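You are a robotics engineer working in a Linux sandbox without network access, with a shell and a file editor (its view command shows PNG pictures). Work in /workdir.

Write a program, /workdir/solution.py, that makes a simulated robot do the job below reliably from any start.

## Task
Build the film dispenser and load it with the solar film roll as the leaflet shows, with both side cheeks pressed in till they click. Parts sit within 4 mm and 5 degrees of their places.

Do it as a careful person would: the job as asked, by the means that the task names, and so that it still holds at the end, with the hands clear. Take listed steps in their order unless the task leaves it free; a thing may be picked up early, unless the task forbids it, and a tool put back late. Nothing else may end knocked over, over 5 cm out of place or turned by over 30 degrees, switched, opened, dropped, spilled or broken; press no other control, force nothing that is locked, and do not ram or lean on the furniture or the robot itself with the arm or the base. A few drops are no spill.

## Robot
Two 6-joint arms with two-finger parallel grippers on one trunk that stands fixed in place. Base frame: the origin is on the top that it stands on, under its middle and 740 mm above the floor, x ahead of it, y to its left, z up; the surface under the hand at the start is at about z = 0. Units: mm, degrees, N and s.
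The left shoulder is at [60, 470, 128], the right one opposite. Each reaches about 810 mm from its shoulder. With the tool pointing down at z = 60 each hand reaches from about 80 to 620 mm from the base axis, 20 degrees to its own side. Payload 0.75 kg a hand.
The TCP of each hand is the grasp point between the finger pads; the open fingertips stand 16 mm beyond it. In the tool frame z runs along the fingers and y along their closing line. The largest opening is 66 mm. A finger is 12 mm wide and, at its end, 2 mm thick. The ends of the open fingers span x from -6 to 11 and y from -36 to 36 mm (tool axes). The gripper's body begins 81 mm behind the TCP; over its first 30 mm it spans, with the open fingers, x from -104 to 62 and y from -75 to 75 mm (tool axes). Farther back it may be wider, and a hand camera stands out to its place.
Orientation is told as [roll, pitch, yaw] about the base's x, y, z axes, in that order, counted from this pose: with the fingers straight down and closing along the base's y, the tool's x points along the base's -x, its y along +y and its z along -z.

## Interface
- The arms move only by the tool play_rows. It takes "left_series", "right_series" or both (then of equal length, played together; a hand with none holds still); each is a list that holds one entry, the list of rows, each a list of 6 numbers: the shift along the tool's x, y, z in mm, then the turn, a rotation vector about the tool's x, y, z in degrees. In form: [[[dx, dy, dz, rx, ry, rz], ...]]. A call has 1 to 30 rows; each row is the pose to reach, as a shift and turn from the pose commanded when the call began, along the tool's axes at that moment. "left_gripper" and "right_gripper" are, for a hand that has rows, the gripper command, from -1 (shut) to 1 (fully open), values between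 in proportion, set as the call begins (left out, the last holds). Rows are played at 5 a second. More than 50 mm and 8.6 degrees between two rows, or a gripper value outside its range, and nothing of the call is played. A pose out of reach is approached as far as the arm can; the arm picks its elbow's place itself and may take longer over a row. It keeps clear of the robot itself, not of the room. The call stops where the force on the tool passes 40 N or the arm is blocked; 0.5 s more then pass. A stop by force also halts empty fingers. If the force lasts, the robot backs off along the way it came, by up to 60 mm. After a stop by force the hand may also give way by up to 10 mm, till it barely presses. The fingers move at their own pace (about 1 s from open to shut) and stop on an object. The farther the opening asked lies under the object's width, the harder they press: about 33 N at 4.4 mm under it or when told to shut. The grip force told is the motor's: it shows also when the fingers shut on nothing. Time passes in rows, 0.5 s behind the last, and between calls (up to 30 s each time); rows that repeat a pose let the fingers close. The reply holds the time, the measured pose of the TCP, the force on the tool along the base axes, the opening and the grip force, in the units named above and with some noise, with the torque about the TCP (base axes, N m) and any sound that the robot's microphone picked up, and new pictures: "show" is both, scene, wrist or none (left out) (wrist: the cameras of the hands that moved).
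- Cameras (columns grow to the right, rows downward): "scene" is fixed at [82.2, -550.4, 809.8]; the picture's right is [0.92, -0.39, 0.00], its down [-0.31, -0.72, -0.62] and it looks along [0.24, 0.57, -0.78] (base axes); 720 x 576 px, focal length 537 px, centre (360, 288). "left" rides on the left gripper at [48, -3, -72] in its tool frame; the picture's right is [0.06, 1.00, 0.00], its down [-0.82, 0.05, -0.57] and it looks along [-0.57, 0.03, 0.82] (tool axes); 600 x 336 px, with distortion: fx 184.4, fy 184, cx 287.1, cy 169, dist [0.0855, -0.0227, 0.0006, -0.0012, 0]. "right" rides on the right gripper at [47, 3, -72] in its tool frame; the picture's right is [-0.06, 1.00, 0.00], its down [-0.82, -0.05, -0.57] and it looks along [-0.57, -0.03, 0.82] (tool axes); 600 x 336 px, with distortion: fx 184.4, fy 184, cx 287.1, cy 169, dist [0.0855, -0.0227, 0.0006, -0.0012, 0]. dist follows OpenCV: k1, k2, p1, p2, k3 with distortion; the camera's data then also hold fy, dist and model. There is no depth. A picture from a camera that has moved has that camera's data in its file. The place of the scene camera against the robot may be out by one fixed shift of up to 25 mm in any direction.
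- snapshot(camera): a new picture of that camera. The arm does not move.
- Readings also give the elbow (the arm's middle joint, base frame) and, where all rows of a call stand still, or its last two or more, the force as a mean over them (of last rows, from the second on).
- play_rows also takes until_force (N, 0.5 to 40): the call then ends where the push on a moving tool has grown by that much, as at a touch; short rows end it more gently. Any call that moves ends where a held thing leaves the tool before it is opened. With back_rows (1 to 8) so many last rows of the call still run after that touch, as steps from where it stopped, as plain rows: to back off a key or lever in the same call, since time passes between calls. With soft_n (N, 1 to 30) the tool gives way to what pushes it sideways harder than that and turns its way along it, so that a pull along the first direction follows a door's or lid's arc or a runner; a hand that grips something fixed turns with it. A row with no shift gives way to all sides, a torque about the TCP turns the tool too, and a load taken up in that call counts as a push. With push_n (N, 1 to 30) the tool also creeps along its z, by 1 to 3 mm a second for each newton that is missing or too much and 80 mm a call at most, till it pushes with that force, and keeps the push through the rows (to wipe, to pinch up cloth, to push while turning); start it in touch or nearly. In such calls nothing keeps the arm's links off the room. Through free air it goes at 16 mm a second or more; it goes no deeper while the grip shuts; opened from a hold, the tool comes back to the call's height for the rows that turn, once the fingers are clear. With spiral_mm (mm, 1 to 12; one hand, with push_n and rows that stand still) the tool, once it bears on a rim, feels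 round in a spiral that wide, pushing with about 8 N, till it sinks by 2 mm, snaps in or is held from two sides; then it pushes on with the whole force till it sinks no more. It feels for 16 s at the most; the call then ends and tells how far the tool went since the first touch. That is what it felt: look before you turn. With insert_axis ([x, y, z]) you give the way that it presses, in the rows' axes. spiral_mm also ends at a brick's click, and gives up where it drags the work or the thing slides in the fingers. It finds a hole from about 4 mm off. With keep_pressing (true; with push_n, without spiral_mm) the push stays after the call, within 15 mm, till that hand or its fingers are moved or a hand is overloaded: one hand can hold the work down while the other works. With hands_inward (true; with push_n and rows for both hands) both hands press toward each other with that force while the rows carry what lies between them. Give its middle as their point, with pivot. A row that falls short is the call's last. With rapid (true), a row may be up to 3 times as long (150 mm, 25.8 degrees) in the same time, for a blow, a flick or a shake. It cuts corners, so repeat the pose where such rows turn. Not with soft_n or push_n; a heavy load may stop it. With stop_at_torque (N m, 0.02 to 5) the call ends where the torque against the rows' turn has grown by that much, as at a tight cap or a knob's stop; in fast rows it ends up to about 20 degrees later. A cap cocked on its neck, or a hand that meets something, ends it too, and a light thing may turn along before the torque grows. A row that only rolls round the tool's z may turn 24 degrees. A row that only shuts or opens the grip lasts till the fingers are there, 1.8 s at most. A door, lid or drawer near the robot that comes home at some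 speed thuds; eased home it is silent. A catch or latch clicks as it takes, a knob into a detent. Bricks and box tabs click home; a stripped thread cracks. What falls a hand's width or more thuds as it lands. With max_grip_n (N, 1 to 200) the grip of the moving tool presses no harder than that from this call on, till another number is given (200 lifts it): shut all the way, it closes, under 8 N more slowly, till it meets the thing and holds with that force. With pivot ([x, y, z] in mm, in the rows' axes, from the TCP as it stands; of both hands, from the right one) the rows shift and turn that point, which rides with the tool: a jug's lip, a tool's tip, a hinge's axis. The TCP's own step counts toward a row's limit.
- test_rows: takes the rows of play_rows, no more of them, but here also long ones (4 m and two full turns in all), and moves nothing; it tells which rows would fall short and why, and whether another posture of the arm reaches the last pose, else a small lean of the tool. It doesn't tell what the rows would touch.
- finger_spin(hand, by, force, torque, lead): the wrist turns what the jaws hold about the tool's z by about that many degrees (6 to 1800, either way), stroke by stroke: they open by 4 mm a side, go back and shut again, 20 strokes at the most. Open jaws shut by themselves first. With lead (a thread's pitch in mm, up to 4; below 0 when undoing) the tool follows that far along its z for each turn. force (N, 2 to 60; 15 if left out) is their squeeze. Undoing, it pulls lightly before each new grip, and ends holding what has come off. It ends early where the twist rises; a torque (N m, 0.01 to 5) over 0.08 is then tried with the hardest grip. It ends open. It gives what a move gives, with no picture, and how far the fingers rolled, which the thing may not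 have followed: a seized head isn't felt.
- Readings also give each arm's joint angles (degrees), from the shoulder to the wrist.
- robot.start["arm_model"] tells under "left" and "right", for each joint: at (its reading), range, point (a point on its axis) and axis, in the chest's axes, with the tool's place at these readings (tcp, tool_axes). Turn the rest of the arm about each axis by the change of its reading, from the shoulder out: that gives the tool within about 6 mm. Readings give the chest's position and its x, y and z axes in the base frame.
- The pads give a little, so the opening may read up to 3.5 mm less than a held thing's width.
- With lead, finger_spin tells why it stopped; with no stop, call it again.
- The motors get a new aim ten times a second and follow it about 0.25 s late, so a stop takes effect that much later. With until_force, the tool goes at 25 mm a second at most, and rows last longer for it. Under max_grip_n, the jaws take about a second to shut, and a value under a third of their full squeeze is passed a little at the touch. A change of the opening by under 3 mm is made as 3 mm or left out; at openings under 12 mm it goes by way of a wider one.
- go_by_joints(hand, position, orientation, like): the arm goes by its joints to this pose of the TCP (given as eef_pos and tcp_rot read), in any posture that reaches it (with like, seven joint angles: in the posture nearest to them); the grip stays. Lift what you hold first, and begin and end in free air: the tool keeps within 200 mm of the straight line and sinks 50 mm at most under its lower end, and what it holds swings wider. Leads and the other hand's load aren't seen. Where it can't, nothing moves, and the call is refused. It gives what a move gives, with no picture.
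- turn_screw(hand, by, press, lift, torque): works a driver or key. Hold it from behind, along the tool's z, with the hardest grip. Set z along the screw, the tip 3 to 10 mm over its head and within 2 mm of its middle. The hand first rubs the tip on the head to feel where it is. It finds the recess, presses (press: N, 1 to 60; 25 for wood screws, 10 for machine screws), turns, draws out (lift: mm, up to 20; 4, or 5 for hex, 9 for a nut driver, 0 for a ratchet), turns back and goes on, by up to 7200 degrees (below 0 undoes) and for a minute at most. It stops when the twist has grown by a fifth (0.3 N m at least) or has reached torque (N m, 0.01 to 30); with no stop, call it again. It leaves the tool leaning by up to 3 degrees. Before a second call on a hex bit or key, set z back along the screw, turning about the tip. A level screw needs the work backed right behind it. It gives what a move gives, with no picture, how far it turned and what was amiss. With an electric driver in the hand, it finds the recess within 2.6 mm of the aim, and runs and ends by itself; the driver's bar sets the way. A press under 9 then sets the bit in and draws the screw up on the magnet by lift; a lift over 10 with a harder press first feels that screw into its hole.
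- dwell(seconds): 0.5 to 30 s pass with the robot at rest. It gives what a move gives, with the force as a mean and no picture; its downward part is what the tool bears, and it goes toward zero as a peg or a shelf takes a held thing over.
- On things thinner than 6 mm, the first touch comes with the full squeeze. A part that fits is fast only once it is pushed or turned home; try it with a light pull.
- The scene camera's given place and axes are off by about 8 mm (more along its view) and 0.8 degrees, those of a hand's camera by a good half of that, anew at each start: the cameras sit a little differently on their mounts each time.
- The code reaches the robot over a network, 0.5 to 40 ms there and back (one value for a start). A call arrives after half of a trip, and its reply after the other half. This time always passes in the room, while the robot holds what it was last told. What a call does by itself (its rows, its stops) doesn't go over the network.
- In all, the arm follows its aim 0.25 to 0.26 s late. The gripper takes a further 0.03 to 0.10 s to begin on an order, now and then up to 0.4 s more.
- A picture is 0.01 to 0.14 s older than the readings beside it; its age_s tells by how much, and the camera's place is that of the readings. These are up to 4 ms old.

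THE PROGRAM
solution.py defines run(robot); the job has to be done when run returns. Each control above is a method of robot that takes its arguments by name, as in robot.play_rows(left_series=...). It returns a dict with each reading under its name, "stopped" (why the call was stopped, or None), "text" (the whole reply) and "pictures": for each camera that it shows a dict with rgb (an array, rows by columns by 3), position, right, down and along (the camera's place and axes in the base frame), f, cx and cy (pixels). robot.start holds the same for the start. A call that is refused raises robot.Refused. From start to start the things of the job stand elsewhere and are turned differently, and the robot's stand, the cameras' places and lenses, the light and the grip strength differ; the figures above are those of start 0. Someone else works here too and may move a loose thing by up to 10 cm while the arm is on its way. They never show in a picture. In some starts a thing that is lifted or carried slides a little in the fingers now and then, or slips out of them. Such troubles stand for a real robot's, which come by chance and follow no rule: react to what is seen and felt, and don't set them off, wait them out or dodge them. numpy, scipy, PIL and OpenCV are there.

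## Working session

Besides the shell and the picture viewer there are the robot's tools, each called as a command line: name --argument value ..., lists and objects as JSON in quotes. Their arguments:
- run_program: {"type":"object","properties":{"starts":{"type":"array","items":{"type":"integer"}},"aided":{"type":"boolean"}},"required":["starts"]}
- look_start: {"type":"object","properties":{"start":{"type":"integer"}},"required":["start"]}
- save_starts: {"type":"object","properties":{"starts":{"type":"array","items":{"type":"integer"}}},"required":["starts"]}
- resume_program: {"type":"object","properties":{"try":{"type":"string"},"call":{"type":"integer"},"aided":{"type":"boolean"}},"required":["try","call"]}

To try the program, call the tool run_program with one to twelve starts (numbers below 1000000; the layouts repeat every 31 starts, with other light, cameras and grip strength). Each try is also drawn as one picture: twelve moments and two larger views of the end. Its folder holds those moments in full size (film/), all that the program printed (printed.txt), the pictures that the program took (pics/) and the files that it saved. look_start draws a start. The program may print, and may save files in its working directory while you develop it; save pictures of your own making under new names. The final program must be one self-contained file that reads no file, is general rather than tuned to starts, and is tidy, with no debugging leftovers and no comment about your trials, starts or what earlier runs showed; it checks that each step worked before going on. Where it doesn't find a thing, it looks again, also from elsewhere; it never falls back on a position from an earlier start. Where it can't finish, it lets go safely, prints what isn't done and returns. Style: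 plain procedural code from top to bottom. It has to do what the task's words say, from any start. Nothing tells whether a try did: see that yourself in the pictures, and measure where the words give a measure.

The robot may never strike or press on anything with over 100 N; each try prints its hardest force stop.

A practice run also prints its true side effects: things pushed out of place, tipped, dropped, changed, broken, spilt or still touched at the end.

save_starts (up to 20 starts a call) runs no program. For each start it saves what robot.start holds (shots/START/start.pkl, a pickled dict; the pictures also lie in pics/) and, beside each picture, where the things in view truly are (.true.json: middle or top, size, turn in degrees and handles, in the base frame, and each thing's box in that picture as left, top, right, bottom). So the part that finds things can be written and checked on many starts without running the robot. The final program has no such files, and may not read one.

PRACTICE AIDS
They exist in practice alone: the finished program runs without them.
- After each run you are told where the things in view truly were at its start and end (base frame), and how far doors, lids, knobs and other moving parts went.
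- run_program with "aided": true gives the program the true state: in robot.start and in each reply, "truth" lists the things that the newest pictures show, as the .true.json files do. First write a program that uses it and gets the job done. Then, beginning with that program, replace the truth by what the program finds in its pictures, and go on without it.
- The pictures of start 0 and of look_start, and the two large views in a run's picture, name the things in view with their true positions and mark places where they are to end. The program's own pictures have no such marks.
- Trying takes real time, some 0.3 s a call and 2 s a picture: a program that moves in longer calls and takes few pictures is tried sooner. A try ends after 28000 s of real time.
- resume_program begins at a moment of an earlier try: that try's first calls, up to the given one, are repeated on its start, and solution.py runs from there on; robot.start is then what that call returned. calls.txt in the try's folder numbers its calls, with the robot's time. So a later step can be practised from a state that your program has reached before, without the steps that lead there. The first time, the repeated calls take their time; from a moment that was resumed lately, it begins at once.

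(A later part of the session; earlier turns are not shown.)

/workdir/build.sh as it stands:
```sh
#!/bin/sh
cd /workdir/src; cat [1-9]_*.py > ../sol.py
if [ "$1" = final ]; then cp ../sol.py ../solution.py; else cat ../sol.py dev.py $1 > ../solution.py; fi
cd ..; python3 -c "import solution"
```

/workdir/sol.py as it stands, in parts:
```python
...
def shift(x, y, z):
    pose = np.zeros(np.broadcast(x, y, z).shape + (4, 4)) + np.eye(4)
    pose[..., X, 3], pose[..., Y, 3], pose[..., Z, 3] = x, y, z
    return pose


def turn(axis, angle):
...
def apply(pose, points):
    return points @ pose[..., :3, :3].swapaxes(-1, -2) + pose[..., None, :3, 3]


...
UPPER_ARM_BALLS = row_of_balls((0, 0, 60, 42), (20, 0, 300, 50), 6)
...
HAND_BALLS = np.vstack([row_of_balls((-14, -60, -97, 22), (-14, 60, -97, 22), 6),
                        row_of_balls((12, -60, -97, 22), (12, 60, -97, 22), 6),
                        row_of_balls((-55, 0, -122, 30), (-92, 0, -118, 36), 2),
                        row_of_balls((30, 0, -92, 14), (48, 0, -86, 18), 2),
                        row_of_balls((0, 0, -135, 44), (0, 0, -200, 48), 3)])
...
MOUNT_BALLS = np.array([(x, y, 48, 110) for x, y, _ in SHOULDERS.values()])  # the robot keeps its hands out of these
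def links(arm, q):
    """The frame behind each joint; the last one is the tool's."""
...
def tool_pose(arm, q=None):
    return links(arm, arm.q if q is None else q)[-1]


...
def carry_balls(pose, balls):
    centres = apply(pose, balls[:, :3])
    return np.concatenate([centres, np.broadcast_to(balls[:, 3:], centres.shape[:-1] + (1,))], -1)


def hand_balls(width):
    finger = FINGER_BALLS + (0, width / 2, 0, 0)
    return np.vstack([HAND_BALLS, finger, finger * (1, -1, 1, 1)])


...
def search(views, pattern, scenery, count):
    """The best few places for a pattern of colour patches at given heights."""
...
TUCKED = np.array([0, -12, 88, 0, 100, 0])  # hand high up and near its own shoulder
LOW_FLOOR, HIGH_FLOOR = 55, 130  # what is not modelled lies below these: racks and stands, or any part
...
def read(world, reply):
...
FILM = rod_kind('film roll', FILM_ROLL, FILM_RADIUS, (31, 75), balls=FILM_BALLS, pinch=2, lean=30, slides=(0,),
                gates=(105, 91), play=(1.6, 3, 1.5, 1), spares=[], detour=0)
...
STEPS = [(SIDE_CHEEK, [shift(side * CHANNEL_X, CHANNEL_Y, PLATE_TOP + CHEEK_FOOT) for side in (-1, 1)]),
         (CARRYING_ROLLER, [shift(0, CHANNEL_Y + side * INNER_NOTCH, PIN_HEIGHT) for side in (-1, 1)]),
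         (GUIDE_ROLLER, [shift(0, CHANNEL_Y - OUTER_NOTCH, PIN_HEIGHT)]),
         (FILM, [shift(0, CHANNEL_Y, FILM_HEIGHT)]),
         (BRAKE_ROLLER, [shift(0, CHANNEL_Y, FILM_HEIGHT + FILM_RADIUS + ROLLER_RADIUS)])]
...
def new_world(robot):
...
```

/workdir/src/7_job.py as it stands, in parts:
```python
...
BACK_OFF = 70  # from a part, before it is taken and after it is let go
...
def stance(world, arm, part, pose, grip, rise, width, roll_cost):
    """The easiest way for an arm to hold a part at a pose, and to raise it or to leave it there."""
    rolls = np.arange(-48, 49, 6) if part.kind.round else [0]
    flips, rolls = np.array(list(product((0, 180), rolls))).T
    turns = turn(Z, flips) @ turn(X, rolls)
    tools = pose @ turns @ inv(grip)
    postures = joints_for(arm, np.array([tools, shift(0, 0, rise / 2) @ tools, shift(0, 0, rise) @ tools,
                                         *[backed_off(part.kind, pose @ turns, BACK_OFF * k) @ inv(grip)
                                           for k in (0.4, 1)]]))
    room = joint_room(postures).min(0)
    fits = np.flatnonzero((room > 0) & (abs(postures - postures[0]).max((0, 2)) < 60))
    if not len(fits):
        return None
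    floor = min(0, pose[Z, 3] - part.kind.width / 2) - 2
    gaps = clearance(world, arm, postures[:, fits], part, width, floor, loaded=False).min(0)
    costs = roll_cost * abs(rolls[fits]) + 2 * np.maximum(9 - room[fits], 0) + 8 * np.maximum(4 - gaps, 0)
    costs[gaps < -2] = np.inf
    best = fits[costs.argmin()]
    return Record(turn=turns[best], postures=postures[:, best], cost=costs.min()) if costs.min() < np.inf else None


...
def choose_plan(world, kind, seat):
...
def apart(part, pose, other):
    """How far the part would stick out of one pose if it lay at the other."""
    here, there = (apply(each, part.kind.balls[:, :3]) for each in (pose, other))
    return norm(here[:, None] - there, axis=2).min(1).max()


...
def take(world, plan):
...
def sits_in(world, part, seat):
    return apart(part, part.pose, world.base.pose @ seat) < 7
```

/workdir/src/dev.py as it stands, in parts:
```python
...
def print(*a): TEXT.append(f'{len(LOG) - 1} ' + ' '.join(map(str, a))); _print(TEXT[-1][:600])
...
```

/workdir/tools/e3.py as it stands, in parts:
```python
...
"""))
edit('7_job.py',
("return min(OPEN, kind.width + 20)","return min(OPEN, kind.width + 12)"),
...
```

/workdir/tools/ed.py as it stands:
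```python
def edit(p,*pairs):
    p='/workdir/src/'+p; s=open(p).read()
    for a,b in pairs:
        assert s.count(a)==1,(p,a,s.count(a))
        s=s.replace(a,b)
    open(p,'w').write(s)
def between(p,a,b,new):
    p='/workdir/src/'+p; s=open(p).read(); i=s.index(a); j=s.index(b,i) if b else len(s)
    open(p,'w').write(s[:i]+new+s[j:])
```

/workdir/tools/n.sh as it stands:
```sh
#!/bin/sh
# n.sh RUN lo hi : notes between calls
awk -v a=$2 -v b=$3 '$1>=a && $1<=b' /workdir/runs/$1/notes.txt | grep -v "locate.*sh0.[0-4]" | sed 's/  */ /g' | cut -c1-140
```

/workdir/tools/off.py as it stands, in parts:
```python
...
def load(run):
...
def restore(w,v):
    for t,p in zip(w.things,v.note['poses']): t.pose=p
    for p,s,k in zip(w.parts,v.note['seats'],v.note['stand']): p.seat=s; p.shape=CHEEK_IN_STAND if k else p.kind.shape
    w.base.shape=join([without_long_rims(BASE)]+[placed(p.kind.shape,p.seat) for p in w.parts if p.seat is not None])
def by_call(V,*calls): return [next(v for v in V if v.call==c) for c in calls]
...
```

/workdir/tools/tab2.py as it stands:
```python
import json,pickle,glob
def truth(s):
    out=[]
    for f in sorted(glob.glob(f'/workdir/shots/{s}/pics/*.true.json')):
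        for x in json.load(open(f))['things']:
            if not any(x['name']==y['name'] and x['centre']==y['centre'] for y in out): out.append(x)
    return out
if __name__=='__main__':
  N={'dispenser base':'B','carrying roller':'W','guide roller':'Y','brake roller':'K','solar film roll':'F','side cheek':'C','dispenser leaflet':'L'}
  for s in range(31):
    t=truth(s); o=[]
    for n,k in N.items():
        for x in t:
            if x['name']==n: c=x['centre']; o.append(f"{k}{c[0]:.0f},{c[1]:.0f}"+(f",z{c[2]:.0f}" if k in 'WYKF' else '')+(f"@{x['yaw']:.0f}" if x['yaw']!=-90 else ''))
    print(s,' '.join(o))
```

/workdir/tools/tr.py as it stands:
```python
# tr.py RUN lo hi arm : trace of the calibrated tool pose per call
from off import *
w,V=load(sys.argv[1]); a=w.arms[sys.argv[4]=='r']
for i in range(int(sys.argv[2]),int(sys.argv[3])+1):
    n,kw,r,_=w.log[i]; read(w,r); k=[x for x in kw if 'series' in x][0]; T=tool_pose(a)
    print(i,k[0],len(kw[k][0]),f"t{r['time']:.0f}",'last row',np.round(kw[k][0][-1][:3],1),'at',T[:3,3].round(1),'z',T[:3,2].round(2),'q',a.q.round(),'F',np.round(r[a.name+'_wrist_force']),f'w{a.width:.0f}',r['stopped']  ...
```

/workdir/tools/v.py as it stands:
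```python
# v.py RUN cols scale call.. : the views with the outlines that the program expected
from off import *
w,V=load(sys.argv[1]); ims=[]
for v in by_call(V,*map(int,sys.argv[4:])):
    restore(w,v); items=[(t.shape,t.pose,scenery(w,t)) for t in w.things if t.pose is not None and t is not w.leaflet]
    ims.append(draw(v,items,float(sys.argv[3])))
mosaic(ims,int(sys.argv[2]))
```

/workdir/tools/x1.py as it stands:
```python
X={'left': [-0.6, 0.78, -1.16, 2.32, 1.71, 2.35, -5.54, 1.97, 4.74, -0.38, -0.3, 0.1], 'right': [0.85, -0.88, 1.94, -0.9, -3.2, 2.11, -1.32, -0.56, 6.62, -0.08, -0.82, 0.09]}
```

View /workdir/view/c.png

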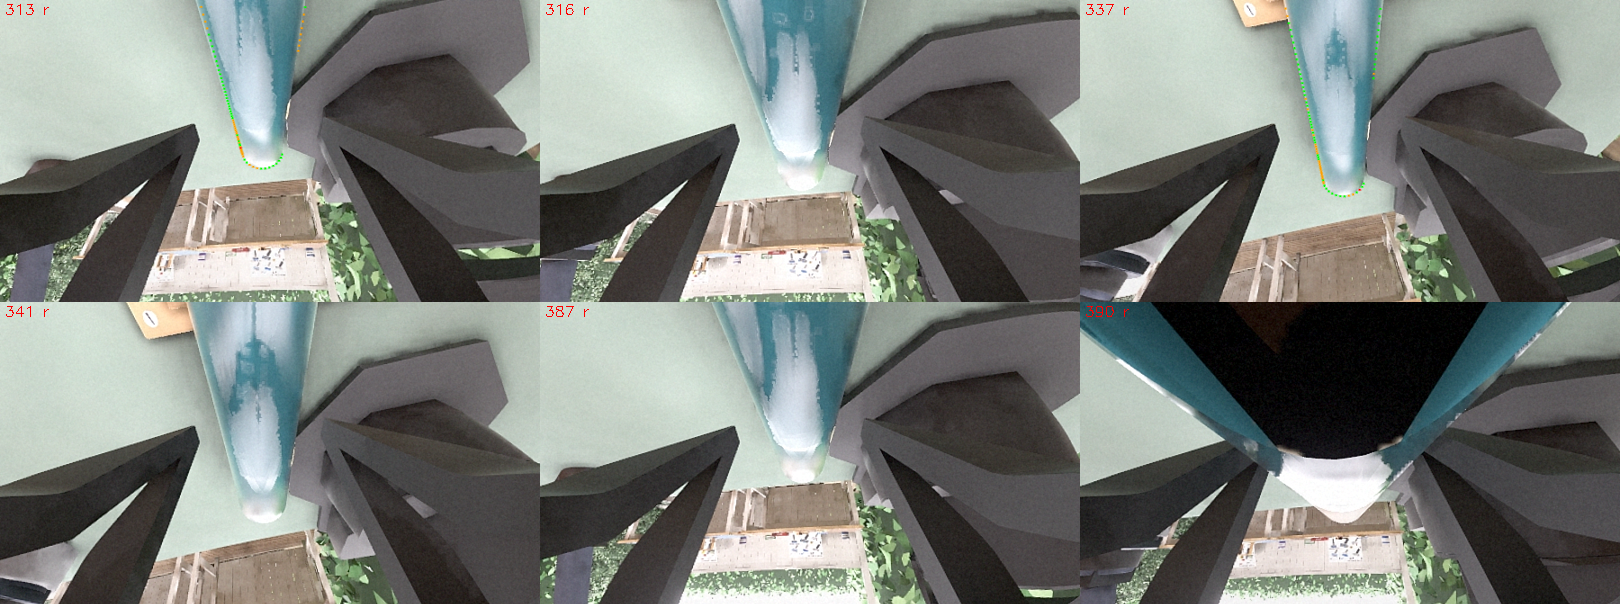

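```bash
cd /workdir/tools; cat > t21.py <<'EOF'
from off import *
w,V=load(sys.argv[1]); a=w.arms[1]
for i in map(int,sys.argv[2:]):
    n,kw,r,_=w.log[i]; read(w,r)
    print(i,[l for l in r['text'].splitlines() if not l.startswith(('left_','right_','chest','time','truth'))])
    T=tool_pose(a); b=carry_balls(T,hand_balls(a.width)); d=norm(b[:,:3]-MOUNT_BALLS[1,:3],axis=1)-b[:,3]; k=d.argmin(); print('  nearest',d[k].round(1),b[k].round(),hand_balls(a.width)[k], 'cmd-meas')
EOF
./py t21.py 029_start140 317 318 319 342 343 344 388 389; grep -l "in the way" ../runs/02[0-9]*/notes.txt | while read f; do echo $f $(( $(echo $f | sed 's/.*start\([0-9]*\).*/\1/') % 31 )); grep "in the way" $f | cut -c1-110; done
```

```text
317 ["right joints allow a turn about the tool's z of: [320.0, -20.0]"]
  nearest 129.8 [ 164. -384.   67.    6.] [-7.6  39.05 -7.6   6.  ] cmd-meas
318 ["right hand out of reach, approached as far as the arm can: row 3 (row 3: the arm would meet the robot's body; short by 7.0 mm and 0.0 degrees)", "right joints allow a turn about the tool's z of: [0.0, -20.0]"]
  nearest 128.9 [ 167. -387.   69.    8.] [ -9.4   41.35 -18.4    8.  ] cmd-meas
319 ["right hand out of reach, approached as far as the arm can: row 2 (row 2: the arm would meet the robot's body; short by 4.0 mm and 0.0 degrees)", "right joints allow a turn about the tool's z of: [0.0, -20.0]"]
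  nearest 126.8 [ 165. -388.   71.    8.] [ -9.4   41.35 -18.4    8.  ] cmd-meas
342 ["right joints allow a turn about the tool's z of: [300.0, -40.0]"]
  nearest 130.6 [ 161. -381.   81.    8.] [ -9.4   41.35 -18.4    8.  ] cmd-meas
343 ["right hand out of reach, approached as far as the arm can: row 2 (row 2: the arm would meet the robot's body; short by 6.0 mm and 0.0 degrees)", "right joints allow a turn about the tool's z of: [0.0, -40.0]"]
  nearest 129.3 [ 161. -383.   87.   10.] [-11.2   43.65 -29.2   10.  ] cmd-meas
344 ["right hand out of reach, approached as far as the arm can: row 3 (row 3: the arm would meet the robot's body; short by 4.0 mm and 0.0 degrees)", "right joints allow a turn about the tool's z of: [0.0, -40.0]"]
  nearest 128.0 [ 160. -384.   89.   10.] [-11.2   43.65 -29.2   10.  ] cmd-meas
388 ["right joints allow a turn about the tool's z of: [330.0, -20.0]"]
  nearest 130.9 [ 165. -384.   68.    6.] [-7.6  39.05 -7.6   6.  ] cmd-meas
389 ["right joints allow a turn about the tool's z of: [330.0, -20.0]"]
  nearest 129.2 [ 169. -387.   56.    8.] [ -9.4   41.35 -18.4    8.  ] cmd-meas
../runs/020_start54/notes.txt 23
406 While fitting the film roll: something is in the way of the right hand.
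../runs/020_start55/notes.txt 24
211 While fitting the carrying roller: something is in the way of the left hand.
../runs/021_start61/notes.txt 30
185 While fitting the carrying roller: something is in the way of the left hand.
../runs/021_start71/notes.txt 9
94 While fitting the side cheek: something is in the way of the right hand.
../runs/021_start72/notes.txt 10
192 While fitting the carrying roller: something is in the way of the left hand.
../runs/022_start78/notes.txt 16
93 While fitting the side cheek: something is in the way of the right hand.
../runs/029_start115/notes.txt 22
277 While fitting the carrying roller: something is in the way of the left hand.
307 While fitting the carrying roller: something is in the way of the left hand.
../runs/029_start140/notes.txt 16
319 While fitting the film roll: something is in the way of the right hand.
344 While fitting the film roll: something is in the way of the right hand.
368 While fitting the film roll: something is in the way of the right hand.
```

```bash
cd /workdir; cat src/x_probe.py; ls runs | grep -v '^02' | tr '\n' ' '; ls tools; cat tools/plan.py; grep -l "robot's body" runs/*/calls.txt runs/*/printed.txt 2>/dev/null | head
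```

```text
def run(robot):
    world = new_world(robot); arm = world.arms[1]; rng = np.random.default_rng(1); out = []
    for a in world.arms[::-1]: park(world, a)
    sh = np.array(SHOULDERS['right'], float)
    while len(out) < 900:
        target = 'own' if len(out) < 650 else 'trunk'
        z, yaw, lean, dirn = rng.uniform((15, 0, 0, 0), (170 if rng.random() < .6 else 330, 360, 35, 360))
        R = turn(Z, dirn) @ turn(Y, lean) @ turn(Z, yaw) @ turn(Y, 180)
        if target == 'own':
            az = np.radians(rng.uniform(-40, 130)); r = np.linspace(330, 62, 30); c = sh
        else:
            az = np.radians(rng.uniform(-120, 30)); r = np.linspace(270, 20, 30); c = np.zeros(3)
        poses = shift(c[0] + r * np.cos(az), c[1] + r * np.sin(az), z) @ R
        q = joints_for(arm, poses); ok = np.minimum.accumulate(joint_room(q)) > 1
        if ok.sum() < 14 or abs(np.diff(q[ok], axis=0)).max() > 20: continue
        mid = tool_pose(arm, (q[0] + arm.aim) / 2 * (1, 0, 0, 0, 0, 1) + TUCKED)
        rows = unstep(inv(tool_pose(arm, arm.aim)) @ np.array([mid, *poses[ok][:29]]))
        try: t = robot.test_rows(right_series=[rows.tolist()])['text']
        except robot.Refused as e: t = 'REFUSED ' + str(e)
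        out.append((target, q[ok][:29], t))
        if len(out) < 4: _print(t)
    pickle.dump(out, open('probe.pkl', 'wb'))
002_start1 004_start1 005_start1 005_start2 006_start1 006_start12 006_start21 007_start1 008_start1 009_start0 009_start1 009_start23 010_start12 011_start12 012_start12 013_start12 013_start15 013_start2 013_start30 014_start0 014_start12 014_start2 014_start30 014_start5 014_start9 015_start0 015_start1 015_start10 015_start11 015_start3 015_start30 015_start4 015_start5 015_start6 015_start7 015_start8 015_start9 016_start13 016_start14 016_start16 016_start17 016_start18 016_start19 016_start2 016_start20 016_start22 016_start3 017_start0 018_start12 018_start15 018_start21 018_start23 018_start24 018_start25 019_start15 019_start22 019_start26 019_start27 019_start28 019_start29 an1.py
an2.py
an3.py
bl.py
body.py
cal.py
calib.py
cams.py
cases.py
cheekfit.py
col.py
crop.py
cv.py
det.py
e1.py
e2.py
e3.py
e4.py
e_.py
ed.py
en.py
ends.py
ev.py
exlib.py
exlib2.py
film.py
fing.py
fingfit.py
fo.py
fr.py
grid.py
ih.py
kin.py
misc.py
mkset.py
mkset2.py
mont.py
moved.py
moves.py
ms.py
mv.py
n.sh
off.py
paths.py
plan.py
py
rect.py
refit.py
sg.py
sh.py
show.py
sights.py
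slips.py
spd.py
st.py
t1.py
t10.py
t11.py
t12.py
t13.py
t14.py
t15.py
t16.py
t17.py
t18.py
t19.py
t2.py
t20.py
t21.py
t3.py
t4.py
t5.py
t6.py
t7.py
t8.py
t9.py
tab.py
tab2.py
tr.py
tt.py
v.py
vis.py
x1.py
from off import *
for s in (map(int,sys.argv[1:]) if sys.argv[1:] else range(31)):
    w=new_world(Record(start=pickle.load(open(f'/workdir/shots/{s}/start.pkl','rb')))); w.truth=truth(s); t=time.time()
    for a in w.arms: a.q=TUCKED*1.
    w.base.pose=true_poses(w,'base')[0]; w.leaflet.pose=true_poses(w,'leaflet')[0]; used={}
    for p in w.parts:
        k=used[p.kind.name]=used.get(p.kind.name,-1)+1; p.pose=true_poses(w,p.kind.name)[k]
    out=[]
    for kind,seats in STEPS:
      sh=SHOULDERS['right' if kind is SIDE_CHEEK else 'left']
      for seat in sorted(seats,key=lambda seat:-norm((w.base.pose@seat)[:3,3]-sh)):
        for _ in range(3):
            try:
                pl=choose_plan(w,kind,seat); p=pl.part; n=(pl.lean,pl.along,pl.take.turn,pl.take.turn)
                ro=lambda m:int(round(np.degrees(np.arcsin(m[2,1]))))
                out.append(f'{pl.arm.name[0]}{pl.cost:.0f}'+(f'({n[0]},{n[1]},{ro(n[2])},{ro(n[3])})' if pl.cost>25 or kind is FILM else '')+'>'*(is_spare(kind,pl.seat)))
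                if not is_spare(kind,pl.seat): break
                p.pose=w.base.pose@pl.seat
            except Trouble: out.append('NONE'); p=next(p for p in w.parts if p.kind is kind and p.seat is None); break
        p.pose=None; p.seat=seat; w.base.shape=join([w.base.shape,placed(kind.shape,seat)])
    print(s,*out,f'{time.time()-t:.0f}s')
runs/017_start0/printed.txt
```

```bash
cd /workdir; cat runs/017_start0/printed.txt | cut -c1-600 | head -20; cat tools/body.py; cd tools; cat > t22.py <<'EOF'
# replies that tell of the robot's guard
import pickle,glob,re,sys
sys.path[:0]=['/workdir']
for f in sorted(glob.glob('/workdir/runs/0[12]*/log.pkl')):
    if f.split('/')[3]<'018': continue
    L=pickle.load(open(f,'rb'))[0]; out=[]
    for i,(n,kw,r,_) in enumerate(L[1:],1):
        for l in r['text'].splitlines():
            if 'out of reach' in l: out.append(f"{i}{l[0]}:"+('body' if 'body' in l else 'other' if 'other' in l else re.search(r'\(row[s \d-]*: (.{0,25})',l).group(1) if re.search(r'\(row[s \d-]*: (.{0,25})',l) else l[:80])+':'+str(max(map(float,re.findall(r'short by ([\d.]+)',l) or [0]))))
    if out: print(f.split('/')[3],int(f.split('/')[3].split('start')[1])%31,*out[:8])
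EOF
./py t22.py
```

```text
right hand would fall short: row 30 (row 30: the arm would meet the robot's body; short by 9.0 mm and 0.0 degrees; no clear posture reaches the last pose from here; it does with the tool turned by [14.0, -3.0, 5.0] degrees about the base axes)
every row is in reach
right hand would fall short: row 30 (row 30: the arm would meet the robot's body; short by 3.0 mm and 0.0 degrees; no clear posture reaches the last pose from here; it does with the tool turned by [-14.0, 6.0, 1.0] degrees about the base axes)
import sys; sys.path.insert(0,'tools')
from calib import *
from kin import *
exec(open('tools/x1.py').read()); X={h:np.array(x) for h,x in X.items()}
def tool(h,r): q=ik(h,np.array(r[h+'_eef_pos']),rpy(r[h+'_tcp_rot'])); return frame(*fk(h,q+np.radians(X[h][:6]))[:2]),frame(*fk(h,q)[:2])
V,tr=load('008_start1',('obs',))
ims=[]
for i in (5,6,7,8):
    v=V[i]; a,b=tool('left',v['r']); v['C']=a@step(X['left'][6:])@inv(b)@v['told']; T=tool('right',v['r'])[0]
    e=apply(inv(T),v['C'][:3,3]); print(e)
    ax=1 if abs(e[1])<abs(e[0]) else 0
    u,z=np.meshgrid(np.arange(-130,130,.8),np.arange(-260,30,.8)); P=np.zeros(u.shape+(3,)); P[...,ax]=u; P[...,2]=z
    im=sample((255*(v['rgb'][...,::-1]/255.)**.55).astype('uint8'),project(v,apply(inv(v['C'])@T,P)))
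    for k in range(-100,101,50): cv2.line(im,(int((k+130)/.8),0),(int((k+130)/.8),400),(0,0,255))
    for k in range(-250,1,50): cv2.line(im,(0,int((k+260)/.8)),(400,int((k+260)/.8)),(0,0,255))
    cv2.putText(im,'xy'[ax],(5,25),0,.8,(0,255,0)); ims.append(im)
mosaic(ims,4,'view/c.png')
029_start140 16 318r:body:7.0 319r:body:4.0 343r:body:6.0 344r:body:4.0 366r:body:5.0 367r:body:7.0 368r:body:7.0
```

```bash
cd /workdir/tools; cat > t23.py <<'EOF'
from off import *
import re
P=pickle.load(open('/workdir/runs/017_start0/probe.pkl','rb')); a=Record(name='right')
D=[]
for tg,q,t in P:
    if tg!='own' or 'REFUSED' in t: continue
    m=re.search(r'\(row (\d+): (.*?);',t)
    if m and 'body' not in m.group(2): continue
    if m and int(m.group(1))<3: continue
    D.append((q,int(m.group(1))-2 if m else None))
print(len(D),sum(k is not None for q,k in D))
hb=hand_balls(66)
def near(q,c=MOUNT_BALLS[1,:3],hb=hb):
    b=carry_balls(tool_pose(a,q),hb); d=norm(b[...,:3]-c,axis=-1)-b[...,3]; return d.min(-1),d.argmin(-1)
rows=[]
for q,k in D:
    if k is not None and k<len(q):
        d,i=near(q[k-1:k+1]); T=tool_pose(a,q[k]); rows.append((d.mean(),i[1],T[2,3],np.degrees(np.arctan2(T[1,3]+470,T[0,3]-60))))
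rows=np.array(rows); print(np.percentile(rows[:,0],[0,10,50,90,97,100]))
for lo,hi in (0,60),(60,100),(100,170),(170,400):
    m=(rows[:,2]>lo)&(rows[:,2]<=hi); f=rows[:,1]>=len(HAND_BALLS)
    for name,mm in('finger',m&f),('body',m&~f):
        if mm.any(): print(lo,hi,name,mm.sum(),np.percentile(rows[mm,0],[0,10,50,90,100]))
m=rows[:,2]<70; print(rows[m][np.argsort(-rows[m,0])][:15])
# fit: guard = segments in tool frame against a ball/capsule
Q=np.array([(q[k-1]+q[k])/2 for q,k in D if k is not None and k<len(q)]); T=tool_pose(a,Q)
def model(x,T):
    c=np.c_[np.full(12,60.),np.full(12,-470.),np.linspace(x[0],x[1],12)]
    pts=shift(0,0,0)[:3,3]+np.c_[np.zeros(12),np.zeros(12),np.linspace(x[2],x[3],12)]
    d=norm(apply(T,pts)[:,:,None]-c,axis=-1).min((1,2))-x[4]
    return d
low=T[:,2,3]<170
r=least_squares(model,[20,80,0,-150,150],args=(T[low],),loss='soft_l1',f_scale=4); print(r.x,np.percentile(r.fun,[0,10,50,90,100]))
w,V=load('029_start140'); arm=w.arms[1]
for i in 317,318,319,343,344,389:
    read(w,w.log[i][2]); print(i,model(r.x,tool_pose(arm,arm.reading)[None]),near(arm.reading)[0],near(arm.q)[0])
EOF
./py t23.py
```

```text
564 388
[ 74.65  86.93 108.81 120.46 124.09 148.07]
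0 60 finger 77 [102.73 107.69 115.37 122.21 127.72]
0 60 body 69 [ 83.34  93.73 106.45 116.67 148.07]
60 100 finger 99 [ 78.45 102.56 114.59 122.44 125.23]
60 100 body 21 [ 83.08  98.52 106.75 113.14 113.66]
100 170 finger 120 [ 74.65  83.91  92.78 115.68 134.83]
100 170 body 2 [102.43 104.08 110.69 117.29 118.95]
[[148.07  15.    20.91 124.54]
 [127.72  38.    32.27 -27.6 ]
 [127.04  44.    30.27 -17.77]
 [126.89  24.    52.26 -18.39]
 [124.36  30.    42.1  -38.87]
 [124.14  30.    63.91 -30.66]
 [123.57  23.    42.35  39.39]
 [123.48  38.    47.74 116.76]
 [123.35  44.    60.06 -31.35]
 [123.29  30.    32.58 -39.18]
 [122.7    5.    51.22 -39.18]
 [122.49  38.    69.41 -33.45]
 [122.45  39.    47.55 -31.59]
 [122.09  44.    68.85  38.61]
 [122.05  25.    55.64  13.48]]
[  19.94   24.34  -57.6  -199.59  183.17] [-40.16 -16.44  -0.15  12.54  28.88]
317 [13.24] 123.34793946327098 129.7252763533824
318 [10.24] 122.67726469616363 128.86185794810038
319 [8.87] 120.45859670556113 126.75010858687517
343 [9.43] 122.6404842238606 129.2522987337714
344 [8.63] 121.11820874609205 127.957544822762
389 [8.48] 123.48386963807474 129.21493289364437
```

```bash
cd /workdir/tools; cat > e_.py <<'EOF'
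from ed import *
edit('7_job.py',('''    costs = roll_cost * abs(rolls[fits]) + 2 * np.maximum(9 - room[fits], 0) + 8 * np.maximum(4 - gaps, 0)
''','''    wanted_gap = 4 + 5 * min(len(part.failed_plans), 3) * (rise == BACK_OFF)
    costs = roll_cost * abs(rolls[fits]) + 2 * np.maximum(9 - room[fits], 0) + 8 * np.maximum(wanted_gap - gaps, 0)
'''),
('''    return apart(part, part.pose, world.base.pose @ seat) < 7
''','''    """The film's outline is less sure than the others', but neither can it rest anywhere close to its seat."""
    return apart(part, part.pose, world.base.pose @ seat) < (13 if part.kind is FILM else 7)
'''))
EOF
python3 e_.py; cd ..; ./build.sh; cd tools; cat > t24.py <<'EOF'
from off import *
w,V=load('029_start140'); v,=by_call(V,313); restore(w,v); w.floor=LOW_FLOOR
for a in w.arms: a.q=TUCKED*1.; a.width=66
p=[p for p in w.parts if p.kind is FILM][0]
for k in range(5):
    pl=choose_plan(w,FILM,STEPS[3][1][0]); q=pl.take.postures[0]-pl.arm.errors[:6]
    b=carry_balls(tool_pose(pl.arm,q),hand_balls(66)); d=norm(b[...,:3]-MOUNT_BALLS[1,:3],axis=-1)-b[...,3]
    print(pl.arm.name,round(pl.cost),pl.lean,np.degrees(np.arcsin(pl.take.turn[2,1])).round(),d.min().round(1)); p.failed_plans.append(pl)
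EOF
./py t24.py
```

```text
right 18 25 0.0 120.0
right 54 30 0.0 121.9
right 104 15 18.0 122.6
right 166 0 -24.0 123.1
right 180 15 18.0 122.6
```

```bash
cd /workdir; cat > src/x_slide.py <<'EOF'

FILM.slides = (-14, 14)
EOF
./build.sh x_slide.py; cat tools/fo.py
```

```text
# fo.py RUNPREFIX.. : true end offset of the film along the base's x, against the program's own figures
from off import *
import re,os
for pre in sys.argv[1:]:
  for d in sorted(glob.glob(f'/workdir/runs/{pre}*')):
    if not os.path.exists(d+'/log.pkl'): continue
    log,N,_=pickle.load(open(d+'/log.pkl','rb')); last={}
    for e in log:
        if e[2].get('pictures'):
            for t in e[2].get('truth') or []: last[t['name']]=t
    if 'solar film roll' not in last: continue
    b=last['dispenser base']; B=[N[k]['poses'][0] for k in sorted(N) if N[k]['poses'][0] is not None][-1]
    off=(np.array(last['solar film roll']['centre'])-b['centre'])@B[:3,0]
    T=open(d+'/notes.txt').read(); i=T.rfind('PLAN film'); j=T.find('PLAN',i+5); L=[l.split() for l in T[i:j].splitlines() if 'While' not in l]
    get=lambda k:[l for l in L if len(l)>2 and l[1]==k]
    if not get('seated'): continue
    print(d[-11:],f"true {off:5.1f} seen {float(get('seated')[-1][2]):5.1f} drift {np.array(get('in')[-1][2:5],float)@B[:3,0]:5.1f}",'yaw',round(np.degrees(np.arctan2(B[1,0],B[0,0]))),' '.join(get('part')[-1][8:]),'|',' '.join(get('part')[-2][8:]))
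```

run_program --starts '[140,109,103,107]' --aided true

```text
start 140: the program ran to its end; ended at 991 s after 405 calls; force stops 0; side effects: none; picture: runs/030_start140/film.png
truly, at the start (base frame, mm): dispenser base middle [321.0, -77.0, 12.0], turned -76.0 degrees; carrying roller middle [54.0, 219.0, 11.0], turned 78.0 degrees; guide roller middle [313.0, 250.0, 20.0], turned -90.0 degrees; brake roller middle [368.0, 250.0, 20.0], turned -90.0 degrees; carrying roller middle [423.0, 250.0, 20.0], turned -90.0 degrees; solar film roll middle [163.0, -346.0, 33.0], turned -7.0 degrees; side cheek middle [405.0, -325.0, 69.0], turned -90.0 degrees; side cheek middle [405.0, -395.0, 69.0], turned -90.0 degrees; core plug box middle [660.0, -590.0, 26.0], turned -99.0 degrees; dispenser leaflet middle [593.0, -87.0, 133.0], turned -88.0 degrees
truly, at the end (base frame, mm): dispenser base middle [321.0, -77.0, 12.0], turned -76.0 degrees; carrying roller middle [302.0, -81.0, 43.0], turned 104.0 degrees; guide roller middle [266.0, -90.0, 43.0], turned 104.0 degrees; brake roller middle [323.0, -77.0, 111.0], turned 104.0 degrees; carrying roller middle [346.0, -72.0, 43.0], turned 104.0 degrees; solar film roll middle [324.0, -76.0, 73.0], turned -76.0 degrees; side cheek middle [355.0, -200.0, 69.0], turned 104.0 degrees; side cheek middle [292.0, 48.0, 69.0], turned 104.0 degrees; roller wax tub middle [650.0, 480.0, 45.0], turned -72.0 degrees; core plug box middle [660.0, -590.0, 26.0], turned -99.0 degrees
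301 While fitting the film roll: something is in the way of the right hand.
405 The dispenser is built and loaded.
405 calls 406 pictures 116 cpu 156 time 991.0

start 109: the program ran to its end; ended at 1084 s after 453 calls; force stops 0; side effects: none; picture: runs/030_start109/film.png
truly, at the start (base frame, mm): dispenser base middle [321.0, -77.0, 12.0], turned -76.0 degrees; carrying roller middle [54.0, 219.0, 11.0], turned 78.0 degrees; guide roller middle [313.0, 250.0, 20.0], turned -90.0 degrees; brake roller middle [368.0, 250.0, 20.0], turned -90.0 degrees; carrying roller middle [423.0, 250.0, 20.0], turned -90.0 degrees; solar film roll middle [163.0, -346.0, 33.0], turned -7.0 degrees; side cheek middle [405.0, -325.0, 69.0], turned -90.0 degrees; side cheek middle [405.0, -395.0, 69.0], turned -90.0 degrees; core plug box middle [660.0, -590.0, 26.0], turned -99.0 degrees; dispenser leaflet middle [593.0, -87.0, 133.0], turned -88.0 degrees
truly, at the end (base frame, mm): dispenser base middle [321.0, -76.0, 12.0], turned -76.0 degrees; carrying roller middle [301.0, -80.0, 43.0], turned 104.0 degrees; guide roller middle [266.0, -91.0, 43.0], turned -76.0 degrees; brake roller middle [323.0, -73.0, 111.0], turned 104.0 degrees; carrying roller middle [345.0, -70.0, 43.0], turned 104.0 degrees; solar film roll middle [323.0, -75.0, 73.0], turned -76.0 degrees; side cheek middle [355.0, -199.0, 69.0], turned 104.0 degrees; side cheek middle [292.0, 49.0, 69.0], turned 104.0 degrees; roller wax tub middle [650.0, 480.0, 45.0], turned -72.0 degrees; core plug box middle [660.0, -590.0, 26.0], turned -99.0 degrees
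251 While fitting the guide roller: the left hand was stopped: stopped in row 19 (left hand): the held thing left the tool; the commanded pose is now the measured one.
326 While fitting the film roll: something is in the way of the right hand.
453 The dispenser is built and loaded.
453 calls 454 pictures 128 cpu 167 time 1084.0

start 103: the program ran to its end; ended at 887 s after 373 calls; force stops 0; side effects: none; picture: runs/030_start103/film.png
truly, at the start (base frame, mm): dispenser base middle [328.0, -116.0, 12.0], turned 172.0 degrees; carrying roller middle [104.0, 244.0, 11.0], turned -113.0 degrees; guide roller middle [363.0, 250.0, 20.0], turned -90.0 degrees; brake roller middle [418.0, 250.0, 20.0], turned -90.0 degrees; carrying roller middle [528.0, 223.0, 11.0], turned -89.0 degrees; solar film roll middle [199.0, -334.0, 33.0], turned 167.0 degrees; side cheek middle [455.0, -325.0, 69.0], turned -90.0 degrees; side cheek middle [455.0, -395.0, 69.0], turned -90.0 degrees; dispenser leaflet middle [664.0, 33.0, 133.0], turned -91.0 degrees
truly, at the end (base frame, mm): dispenser base middle [328.0, -116.0, 12.0], turned 172.0 degrees; carrying roller middle [331.0, -96.0, 43.0], turned -8.0 degrees; guide roller middle [337.0, -60.0, 43.0], turned 172.0 degrees; brake roller middle [326.0, -118.0, 111.0], turned -8.0 degrees; carrying roller middle [325.0, -141.0, 43.0], turned -8.0 degrees; solar film roll middle [327.0, -118.0, 74.0], turned 172.0 degrees; side cheek middle [454.0, -136.0, 69.0], turned -8.0 degrees; side cheek middle [201.0, -101.0, 69.0], turned -8.0 degrees; roller wax tub middle [700.0, 480.0, 45.0], turned -72.0 degrees
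373 The dispenser is built and loaded.
373 calls 374 pictures 111 cpu 131 time 887.0

start 107: the program ran to its end; ended at 919 s after 378 calls; force stops 0; side effects: none; picture: runs/030_start107/film.png
truly, at the start (base frame, mm): dispenser base middle [241.0, -30.0, 12.0], turned 87.0 degrees; carrying roller middle [258.0, 300.0, 20.0], turned -90.0 degrees; guide roller middle [314.0, 398.0, 20.0], turned -93.0 degrees; brake roller middle [368.0, 300.0, 20.0], turned -90.0 degrees; carrying roller middle [523.0, 336.0, 16.0], turned -134.0 degrees; solar film roll middle [172.0, -314.0, 34.0], turned -24.0 degrees; side cheek middle [405.0, -275.0, 69.0], turned -90.0 degrees; side cheek middle [405.0, -345.0, 69.0], turned -90.0 degrees; dispenser leaflet middle [589.0, -16.0, 133.0], turned -84.0 degrees
truly, at the end (base frame, mm): dispenser base middle [241.0, -30.0, 12.0], turned 87.0 degrees; carrying roller middle [261.0, -29.0, 43.0], turned 87.0 degrees; guide roller middle [299.0, -33.0, 43.0], turned 87.0 degrees; brake roller middle [238.0, -29.0, 112.0], turned 87.0 degrees; carrying roller middle [217.0, -30.0, 43.0], turned 87.0 degrees; solar film roll middle [239.0, -31.0, 74.0], turned -93.0 degrees; side cheek middle [233.0, -158.0, 69.0], turned -93.0 degrees; side cheek middle [244.0, 98.0, 69.0], turned -93.0 degrees; roller wax tub middle [650.0, 530.0, 45.0], turned -72.0 degrees; core plug box middle [660.0, -540.0, 26.0], turned -99.0 degrees
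378 The dispenser is built and loaded.
378 calls 379 pictures 113 cpu 170 time 918.9
```

```bash
cd /workdir/tools; for r in 140 109 103 107; do sed -n '/PLAN film/,/PLAN brake/p' ../runs/030_start$r/notes.txt | grep -vE ' (base|part|locate|above) ' | cut -c1-110; echo; done; sed -i "s/<'018'/<'030'/" t22.py; ./py t22.py
```

```text
  291 PLAN film roll right 10 lean/slide/roll 5 -14 0 
301 While fitting the film roll: something is in the way of the right hand.
  316 PLAN film roll right 14 lean/slide/roll -5 14 0 
  327 shut 53.2 -0.8 0.4 -4.4 -0.2 0.1 -0.0
  334 miss -1.4 -0.9 2.7 -0.1 -5.2 -1.3
  340 miss 0.6 -0.0 -1.3 -0.1 0.2 -0.2
  343 miss 1.3 1.2 1.5 0.1 -0.6 0.4
  347 miss -0.7 -0.2 -1.0 -0.2 0.4 -0.8
  351 down 0.1 0.4 12.2 
  354 down 0.2 0.1 9.6 
  355 in 0.5 0.7 1.1 
  360 seated 0.6 0.1 -0.0 0.1 -0.2 -0.4
  363 PLAN brake roller left 18 lean/slide/roll 25 0 0 

  316 PLAN film roll right 10 lean/slide/roll 5 -14 0 
326 While fitting the film roll: something is in the way of the right hand.
  340 PLAN film roll right 22 lean/slide/roll -10 14 0 
  351 shut 52.1 -0.9 -0.3 -0.4 -0.1 0.0 0.2
  357 miss -2.5 0.2 1.3 -0.1 -3.3 0.5
  363 miss -0.2 0.3 0.3 0.0 -0.1 0.1
  366 miss 1.5 1.1 0.4 0.0 -1.1 -0.3
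  372 miss 0.1 -0.5 0.4 0.1 -0.5 -0.2
  376 down -1.5 1.1 10.3 
  380 down 0.4 0.9 9.6 
  381 in 0.4 0.3 -1.5 
  386 seated -0.3 0.7 -4.6 0.0 1.2 0.1
  388 PLAN brake roller left 18 lean/slide/roll 25 0 0 

  290 PLAN film roll right 7 lean/slide/roll 0 -14 0 
  301 shut 51.7 0.8 -0.7 0.1 0.1 0.3 -0.1
  307 miss -6.2 -1.3 3.3 0.1 -0.4 -0.4
  313 miss -0.5 -0.3 1.0 -0.1 -0.1 -0.3
  316 miss 0.1 0.5 1.4 0.1 0.0 0.2
  320 down -1.0 -0.7 9.9 
  324 down 0.1 0.6 9.8 
  325 in 0.2 0.6 0.8 
  330 seated 0.6 0.4 -2.5 0.2 0.0 0.4
  333 PLAN brake roller left 43 lean/slide/roll 45 0 0 

  302 PLAN film roll right 7 lean/slide/roll 0 -14 0 
  313 shut 51.5 0.0 -1.1 -0.4 0.1 -0.0 0.0
  320 miss -6.4 -0.4 2.5 0.1 0.1 -0.3
  326 miss -0.0 -0.5 -0.8 -0.0 0.3 -0.4
  329 miss -0.6 -0.6 -2.1 0.1 0.3 -0.3
  333 down 0.6 -0.3 9.5 
  334 down -0.0 -0.0 8.7 
  335 in 0.4 -0.2 0.4 
  340 seated -1.6 1.5 0.6 -0.2 -0.8 1.0
  344 PLAN brake roller left 4 lean/slide/roll 5 0 0 
```

```bash
cd /workdir/tools; ./n.sh 030_start140 291 330 | cut -c1-120; ./py tr.py 030_start140 298 302 r; ./py tr.py 030_start140 324 327 r; ./py tr.py 030_start109 323 327 r; ./py t21.py 030_start140 299 300 301; ./py v.py 030_start140 2 1.2 295 298 323 326
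```

```text
 291 PLAN film roll right 10 lean/slide/roll 5 -14 0 
 295 above 3.5 0.5 -2.8 0.0 -0.1 0.6 n89 b0 sh0.93 sup0.74 sd 2.7 0.1 1.0
 298 above 0.0 0.0 0.0 0.0 0.0 0.0 n0 b0.0 sh0.00 sup0.00 sd 5.0 8.0 2.0
301 While fitting the film roll: something is in the way of the right hand.
 314 locate film roll 174.4 -346.5 34.6 0.6 -0.0 174.0 n244 b0 sh0.87 sup0.87 sd 1.0 0.7 1.1
 314 locate film roll 173.6 -346.3 34.5 -1.0 0.3 174.1 n240 b0 sh0.87 sup0.86 sd 1.0 0.7 1.0
 316 PLAN film roll right 14 lean/slide/roll -5 14 0 
 319 above -6.7 -0.2 -1.1 -0.0 -0.2 -0.3 n105 b0 sh0.83 sup0.69 sd 1.8 0.1 1.0
 322 above 8.9 0.4 -1.3 0.0 -0.4 0.6 n80 b3 sh0.70 sup0.61 sd 2.2 0.1 0.7
 326 above 0.0 0.0 0.0 0.0 0.0 0.0 n0 b0.0 sh0.00 sup0.00 sd 5.0 8.0 2.0
 327 shut 53.2 -0.8 0.4 -4.4 -0.2 0.1 -0.0
298 r 1 t747 last row [-0.  0.  0.] at [ 179.9 -346.6   77. ] z [-0.04 -0.   -1.  ] q [  44.  -27.  146.    2.   63. -131.] F [-2. -1.  0.] w66 
299 r 7 t749 last row [ 2.7 -0.6 21.1] at [ 181.6 -346.    58. ] z [-0.03  0.   -1.  ] q [  44.  -25.  149.    2.   57. -131.] F [ 0. -0.  2.] w66 
300 r 7 t750 last row [ 2.7 -0.2 21.2] at [ 182.  -345.4   55.8] z [-0.03  0.   -1.  ] q [  44.  -24.  149.    2.   57. -131.] F [-0.  0.  3.] w66 
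301 r 8 t752 last row [0.3 0.3 4. ] at [ 180.3 -347.2   58. ] z [-0.04 -0.   -1.  ] q [  44.  -25.  149.    2.   58. -131.] F [ 0. -0.  2.] w66 
302 r 11 t754 last row [ -6.8   2.  -97.7] at [ 180.8 -346.6  153.3] z [-0.04 -0.01 -1.  ] q [  44.  -33.  135.    1.   81. -131.] F [-1. -2. -1.] w66 
324 r 6 t815 last row [ 1.   0.3 15. ] at [ 190.3 -347.8   48.7] z [-0.1   0.01 -0.99] q [ 39. -20. 147.   5.  57.  42.] F [-0.  0. -0.] w66 
325 r 6 t816 last row [ 1.   0.2 15. ] at [ 187.7 -347.6   38.6] z [-0.1   0.01 -0.99] q [ 39. -18. 149.   5.  54.  41.] F [0. 1. 3.] w66 
326 r 1 t816 last row [ 0.  0. -0.] at [ 187.6 -347.7   38.5] z [-0.1   0.01 -0.99] q [ 39. -18. 149.   5.  54.  41.] F [-1.  1.  2.] w66 
327 r 7 t819 last row [ 0.  0. -0.] at [ 187.7 -347.6   38.2] z [-0.1   0.01 -0.99] q [ 39. -18. 149.   5.  54.  41.] F [-3. -2.  7.] w53 
323 r 1 t810 last row [ 0. -0.  0.] at [ 180.8 -345.9   76.6] z [-0.04  0.   -1.  ] q [  44.  -27.  146.    2.   62. -131.] F [-1. -1. -1.] w66 
324 r 7 t812 last row [ 2.2 -0.4 20.9] at [ 182.  -346.7   56.2] z [-0.04  0.   -1.  ] q [  44.  -24.  149.    2.   57. -132.] F [0. 1. 1.] w66 
325 r 7 t812 last row [ 2.1 -0.  21. ] at [ 182.1 -346.5   54.3] z [-0.03  0.   -1.  ] q [  44.  -24.  149.    2.   56. -132.] F [0. 1. 3.] w66 
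326 r 7 t814 last row [ 0.2 -0.   4.1] at [ 181.5 -347.6   54.9] z [-0.04  0.   -1.  ] q [  43.  -24.  149.    2.   57. -132.] F [ 0. -0.  3.] w66 
327 r 11 t816 last row [ -4.6   3.4 -94.8] at [ 183.  -349.1  146.7] z [-0.04 -0.   -1.  ] q [  43.  -33.  136.    2.   79. -133.] F [-0. -1. -1.] w66 
299 ["right joints allow a turn about the tool's z of: [0.0, -40.0]"]
  nearest 129.5 [ 166. -391.   99.   12.] [-13.    45.95 -40.    12.  ] cmd-meas
300 ["right hand out of reach, approached as far as the arm can: row 2 (row 2: the arm would meet the robot's body; short by 9.0 mm and 0.0 degrees)", "right joints allow a turn about the tool's z of: [0.0, -40.0]"]
  nearest 129.4 [ 166. -390.   96.   12.] [-13.    45.95 -40.    12.  ] cmd-meas
301 ["right hand out of reach, approached as far as the arm can: row 4 (row 4: the arm would meet the robot's body; short by 4.0 mm and 0.0 degrees)", "right joints allow a turn about the tool's z of: [0.0, -40.0]"]
  nearest 128.1 [ 165. -392.   99.   12.] [-13.    45.95 -40.    12.  ] cmd-measTraceback (most recent call last):
  File "/workdir/tools/v.py", line 4, in <module>
    for v in by_call(V,*map(int,sys.argv[4:])):
             ~~~~~~~^^^^^^^^^^^^^^^^^^^^^^^^^^
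  File "/workdir/tools/off.py", line 28, in by_call
    def by_call(V,*calls): return [next(v for v in V if v.call==c) for c in calls]
                                   ~~~~^^^^^^^^^^^^^^^^^^^^^^^^^^^
StopIteration
```

View /workdir/view/c.png

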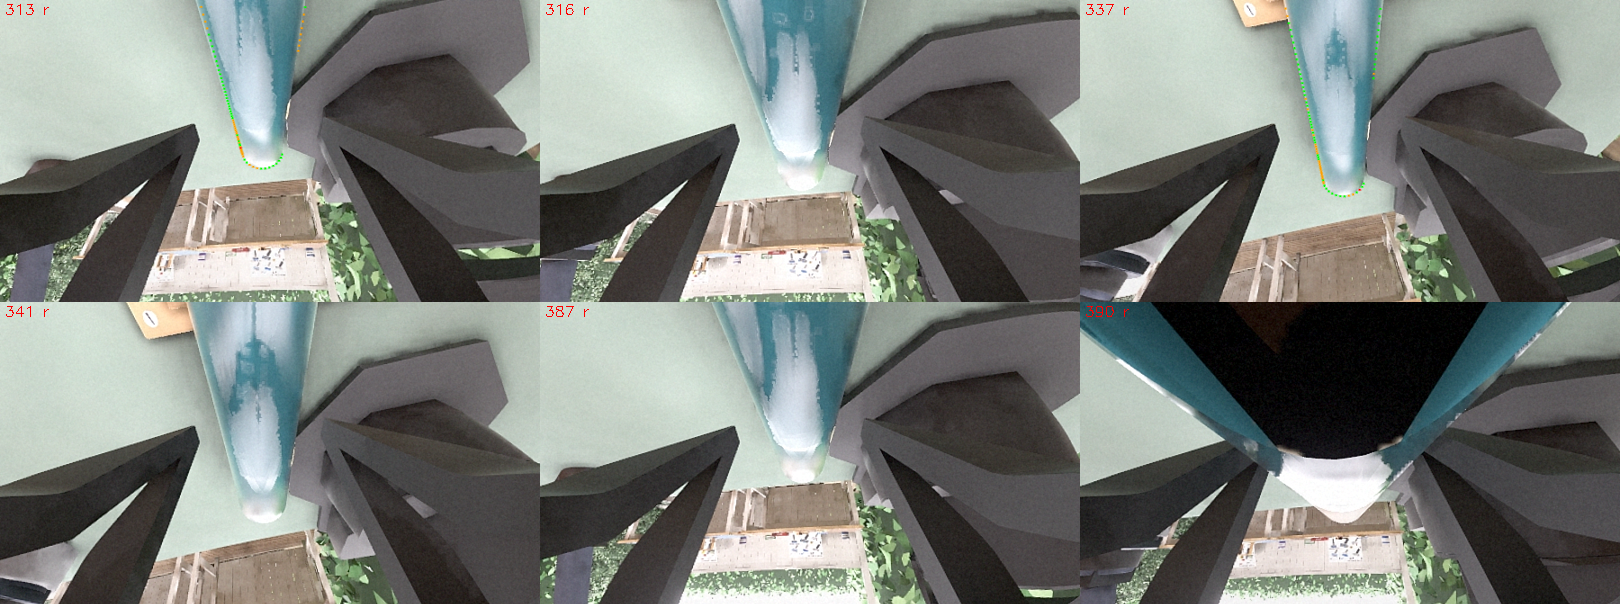

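```bash
cd /workdir/tools; cat > t25.py <<'EOF'
from off import *
import re
P=pickle.load(open('/workdir/runs/017_start0/probe.pkl','rb')); a=Record(name='right')
B=[];F=[]
for tg,q,t in P:
    if tg!='own' or 'REFUSED' in t: continue
    m=re.search(r'\(row (\d+): (.*?); short by ([\d.]+)',t)
    if m and ('body' not in m.group(2) or int(m.group(1))<3): continue
    k=int(m.group(1))-2 if m else len(q)
    if m and k<len(q): B.append((q[k-1]+q[k])/2)
    if not m: F.append(q[-1])
S=[];G=[]
for run,st,ok in ('029_start140',(318,319,343,344,366,367),(389,)),('030_start140',(300,301),(325,)),('030_start109',(325,326),(350,)):
    L=pickle.load(open(f'/workdir/runs/{run}/log.pkl','rb'))[0]; w=new_world(Record(start=L[0][2]))
    for i in st: read(w,L[i][2]); S.append(w.arms[1].reading)
    for i in ok: read(w,L[i][2]); G.append(w.arms[1].reading)
pickle.dump([np.array(x) for x in(B,F,S,G)],open('/tmp/guard.pkl','wb'))
B,F,S,G=map(np.array,(B,F,S,G)); print(len(B),len(F))
print('stalls q',S.round()); print('ok',G.round())
# where are hand points in the waist frame at the boundary
for name,Q in('stall',S),('ok',G):
    for q in Q:
        Lk=links(a,q); b=carry_balls(inv(Lk[0])@Lk[-1],hand_balls(66)); u=carry_balls(inv(Lk[0])@Lk[1],UPPER_ARM_BALLS)
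        d=norm(b[:,None,:3]-u[:,:3],axis=-1)-b[:,3:]-u[:,3]; i,j=np.unravel_index(d.argmin(),d.shape)
        r=np.hypot(b[:,0],b[:,1])-b[:,3]; k=r.argmin()
        print(name,'upper',d.min().round(),hand_balls(66)[i],j,'| radial',r.min().round(),hand_balls(66)[k],(b[k,2]+128).round())
EOF
./py t25.py
```

```text
388 176
stalls q [[  32.  -12.  143.   15.   70. -151.]
 [  32.  -12.  143.   15.   71. -151.]
 [  46.  -18.  146.    3.   65. -130.]
 [  45.  -18.  145.    3.   66. -131.]
 [  35.  -18.  144.   12.   70. -147.]
 [  35.  -18.  144.   12.   70. -146.]
 [  44.  -24.  149.    2.   59. -132.]
 [  44.  -25.  149.    2.   60. -133.]
 [  43.  -24.  149.    2.   59. -133.]
 [  43.  -24.  149.    2.   59. -133.]]
ok [[  29.   -6.  143.   17.   70. -156.]
 [  38.  -19.  149.    6.   57.   40.]
 [  36.  -15.  147.    9.   58.   36.]]
stall upper 77.0 [ -92.    0. -118.   36.] 0 | radial 108.0 [ -92.    0. -118.   36.] 199.0
stall upper 77.0 [ -92.    0. -118.   36.] 0 | radial 107.0 [ -92.    0. -118.   36.] 200.0
stall upper 84.0 [-14.  60. -97.  22.] 0 | radial 106.0 [-14.  60. -97.  22.] 160.0
stall upper 83.0 [-14.  60. -97.  22.] 0 | radial 105.0 [-14.  60. -97.  22.] 162.0
stall upper 77.0 [ -92.    0. -118.   36.] 0 | radial 101.0 [ -92.    0. -118.   36.] 207.0
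stall upper 77.0 [ -92.    0. -118.   36.] 0 | radial 102.0 [ -92.    0. -118.   36.] 206.0
stall upper 77.0 [ -92.    0. -118.   36.] 0 | radial 97.0 [ -92.    0. -118.   36.] 181.0
stall upper 76.0 [ -92.    0. -118.   36.] 0 | radial 96.0 [ -92.    0. -118.   36.] 184.0
stall upper 75.0 [ -92.    0. -118.   36.] 0 | radial 96.0 [ -92.    0. -118.   36.] 180.0
stall upper 74.0 [ -92.    0. -118.   36.] 0 | radial 95.0 [ -92.    0. -118.   36.] 181.0
ok upper 78.0 [ -92.    0. -118.   36.] 0 | radial 115.0 [ -92.    0. -118.   36.] 189.0
ok upper 93.0 [ 12. -60. -97.  22.] 0 | radial 109.0 [ 12. -60. -97.  22.] 139.0
ok upper 97.0 [ 12. -60. -97.  22.] 0 | radial 115.0 [ 12. -60. -97.  22.] 135.0
```

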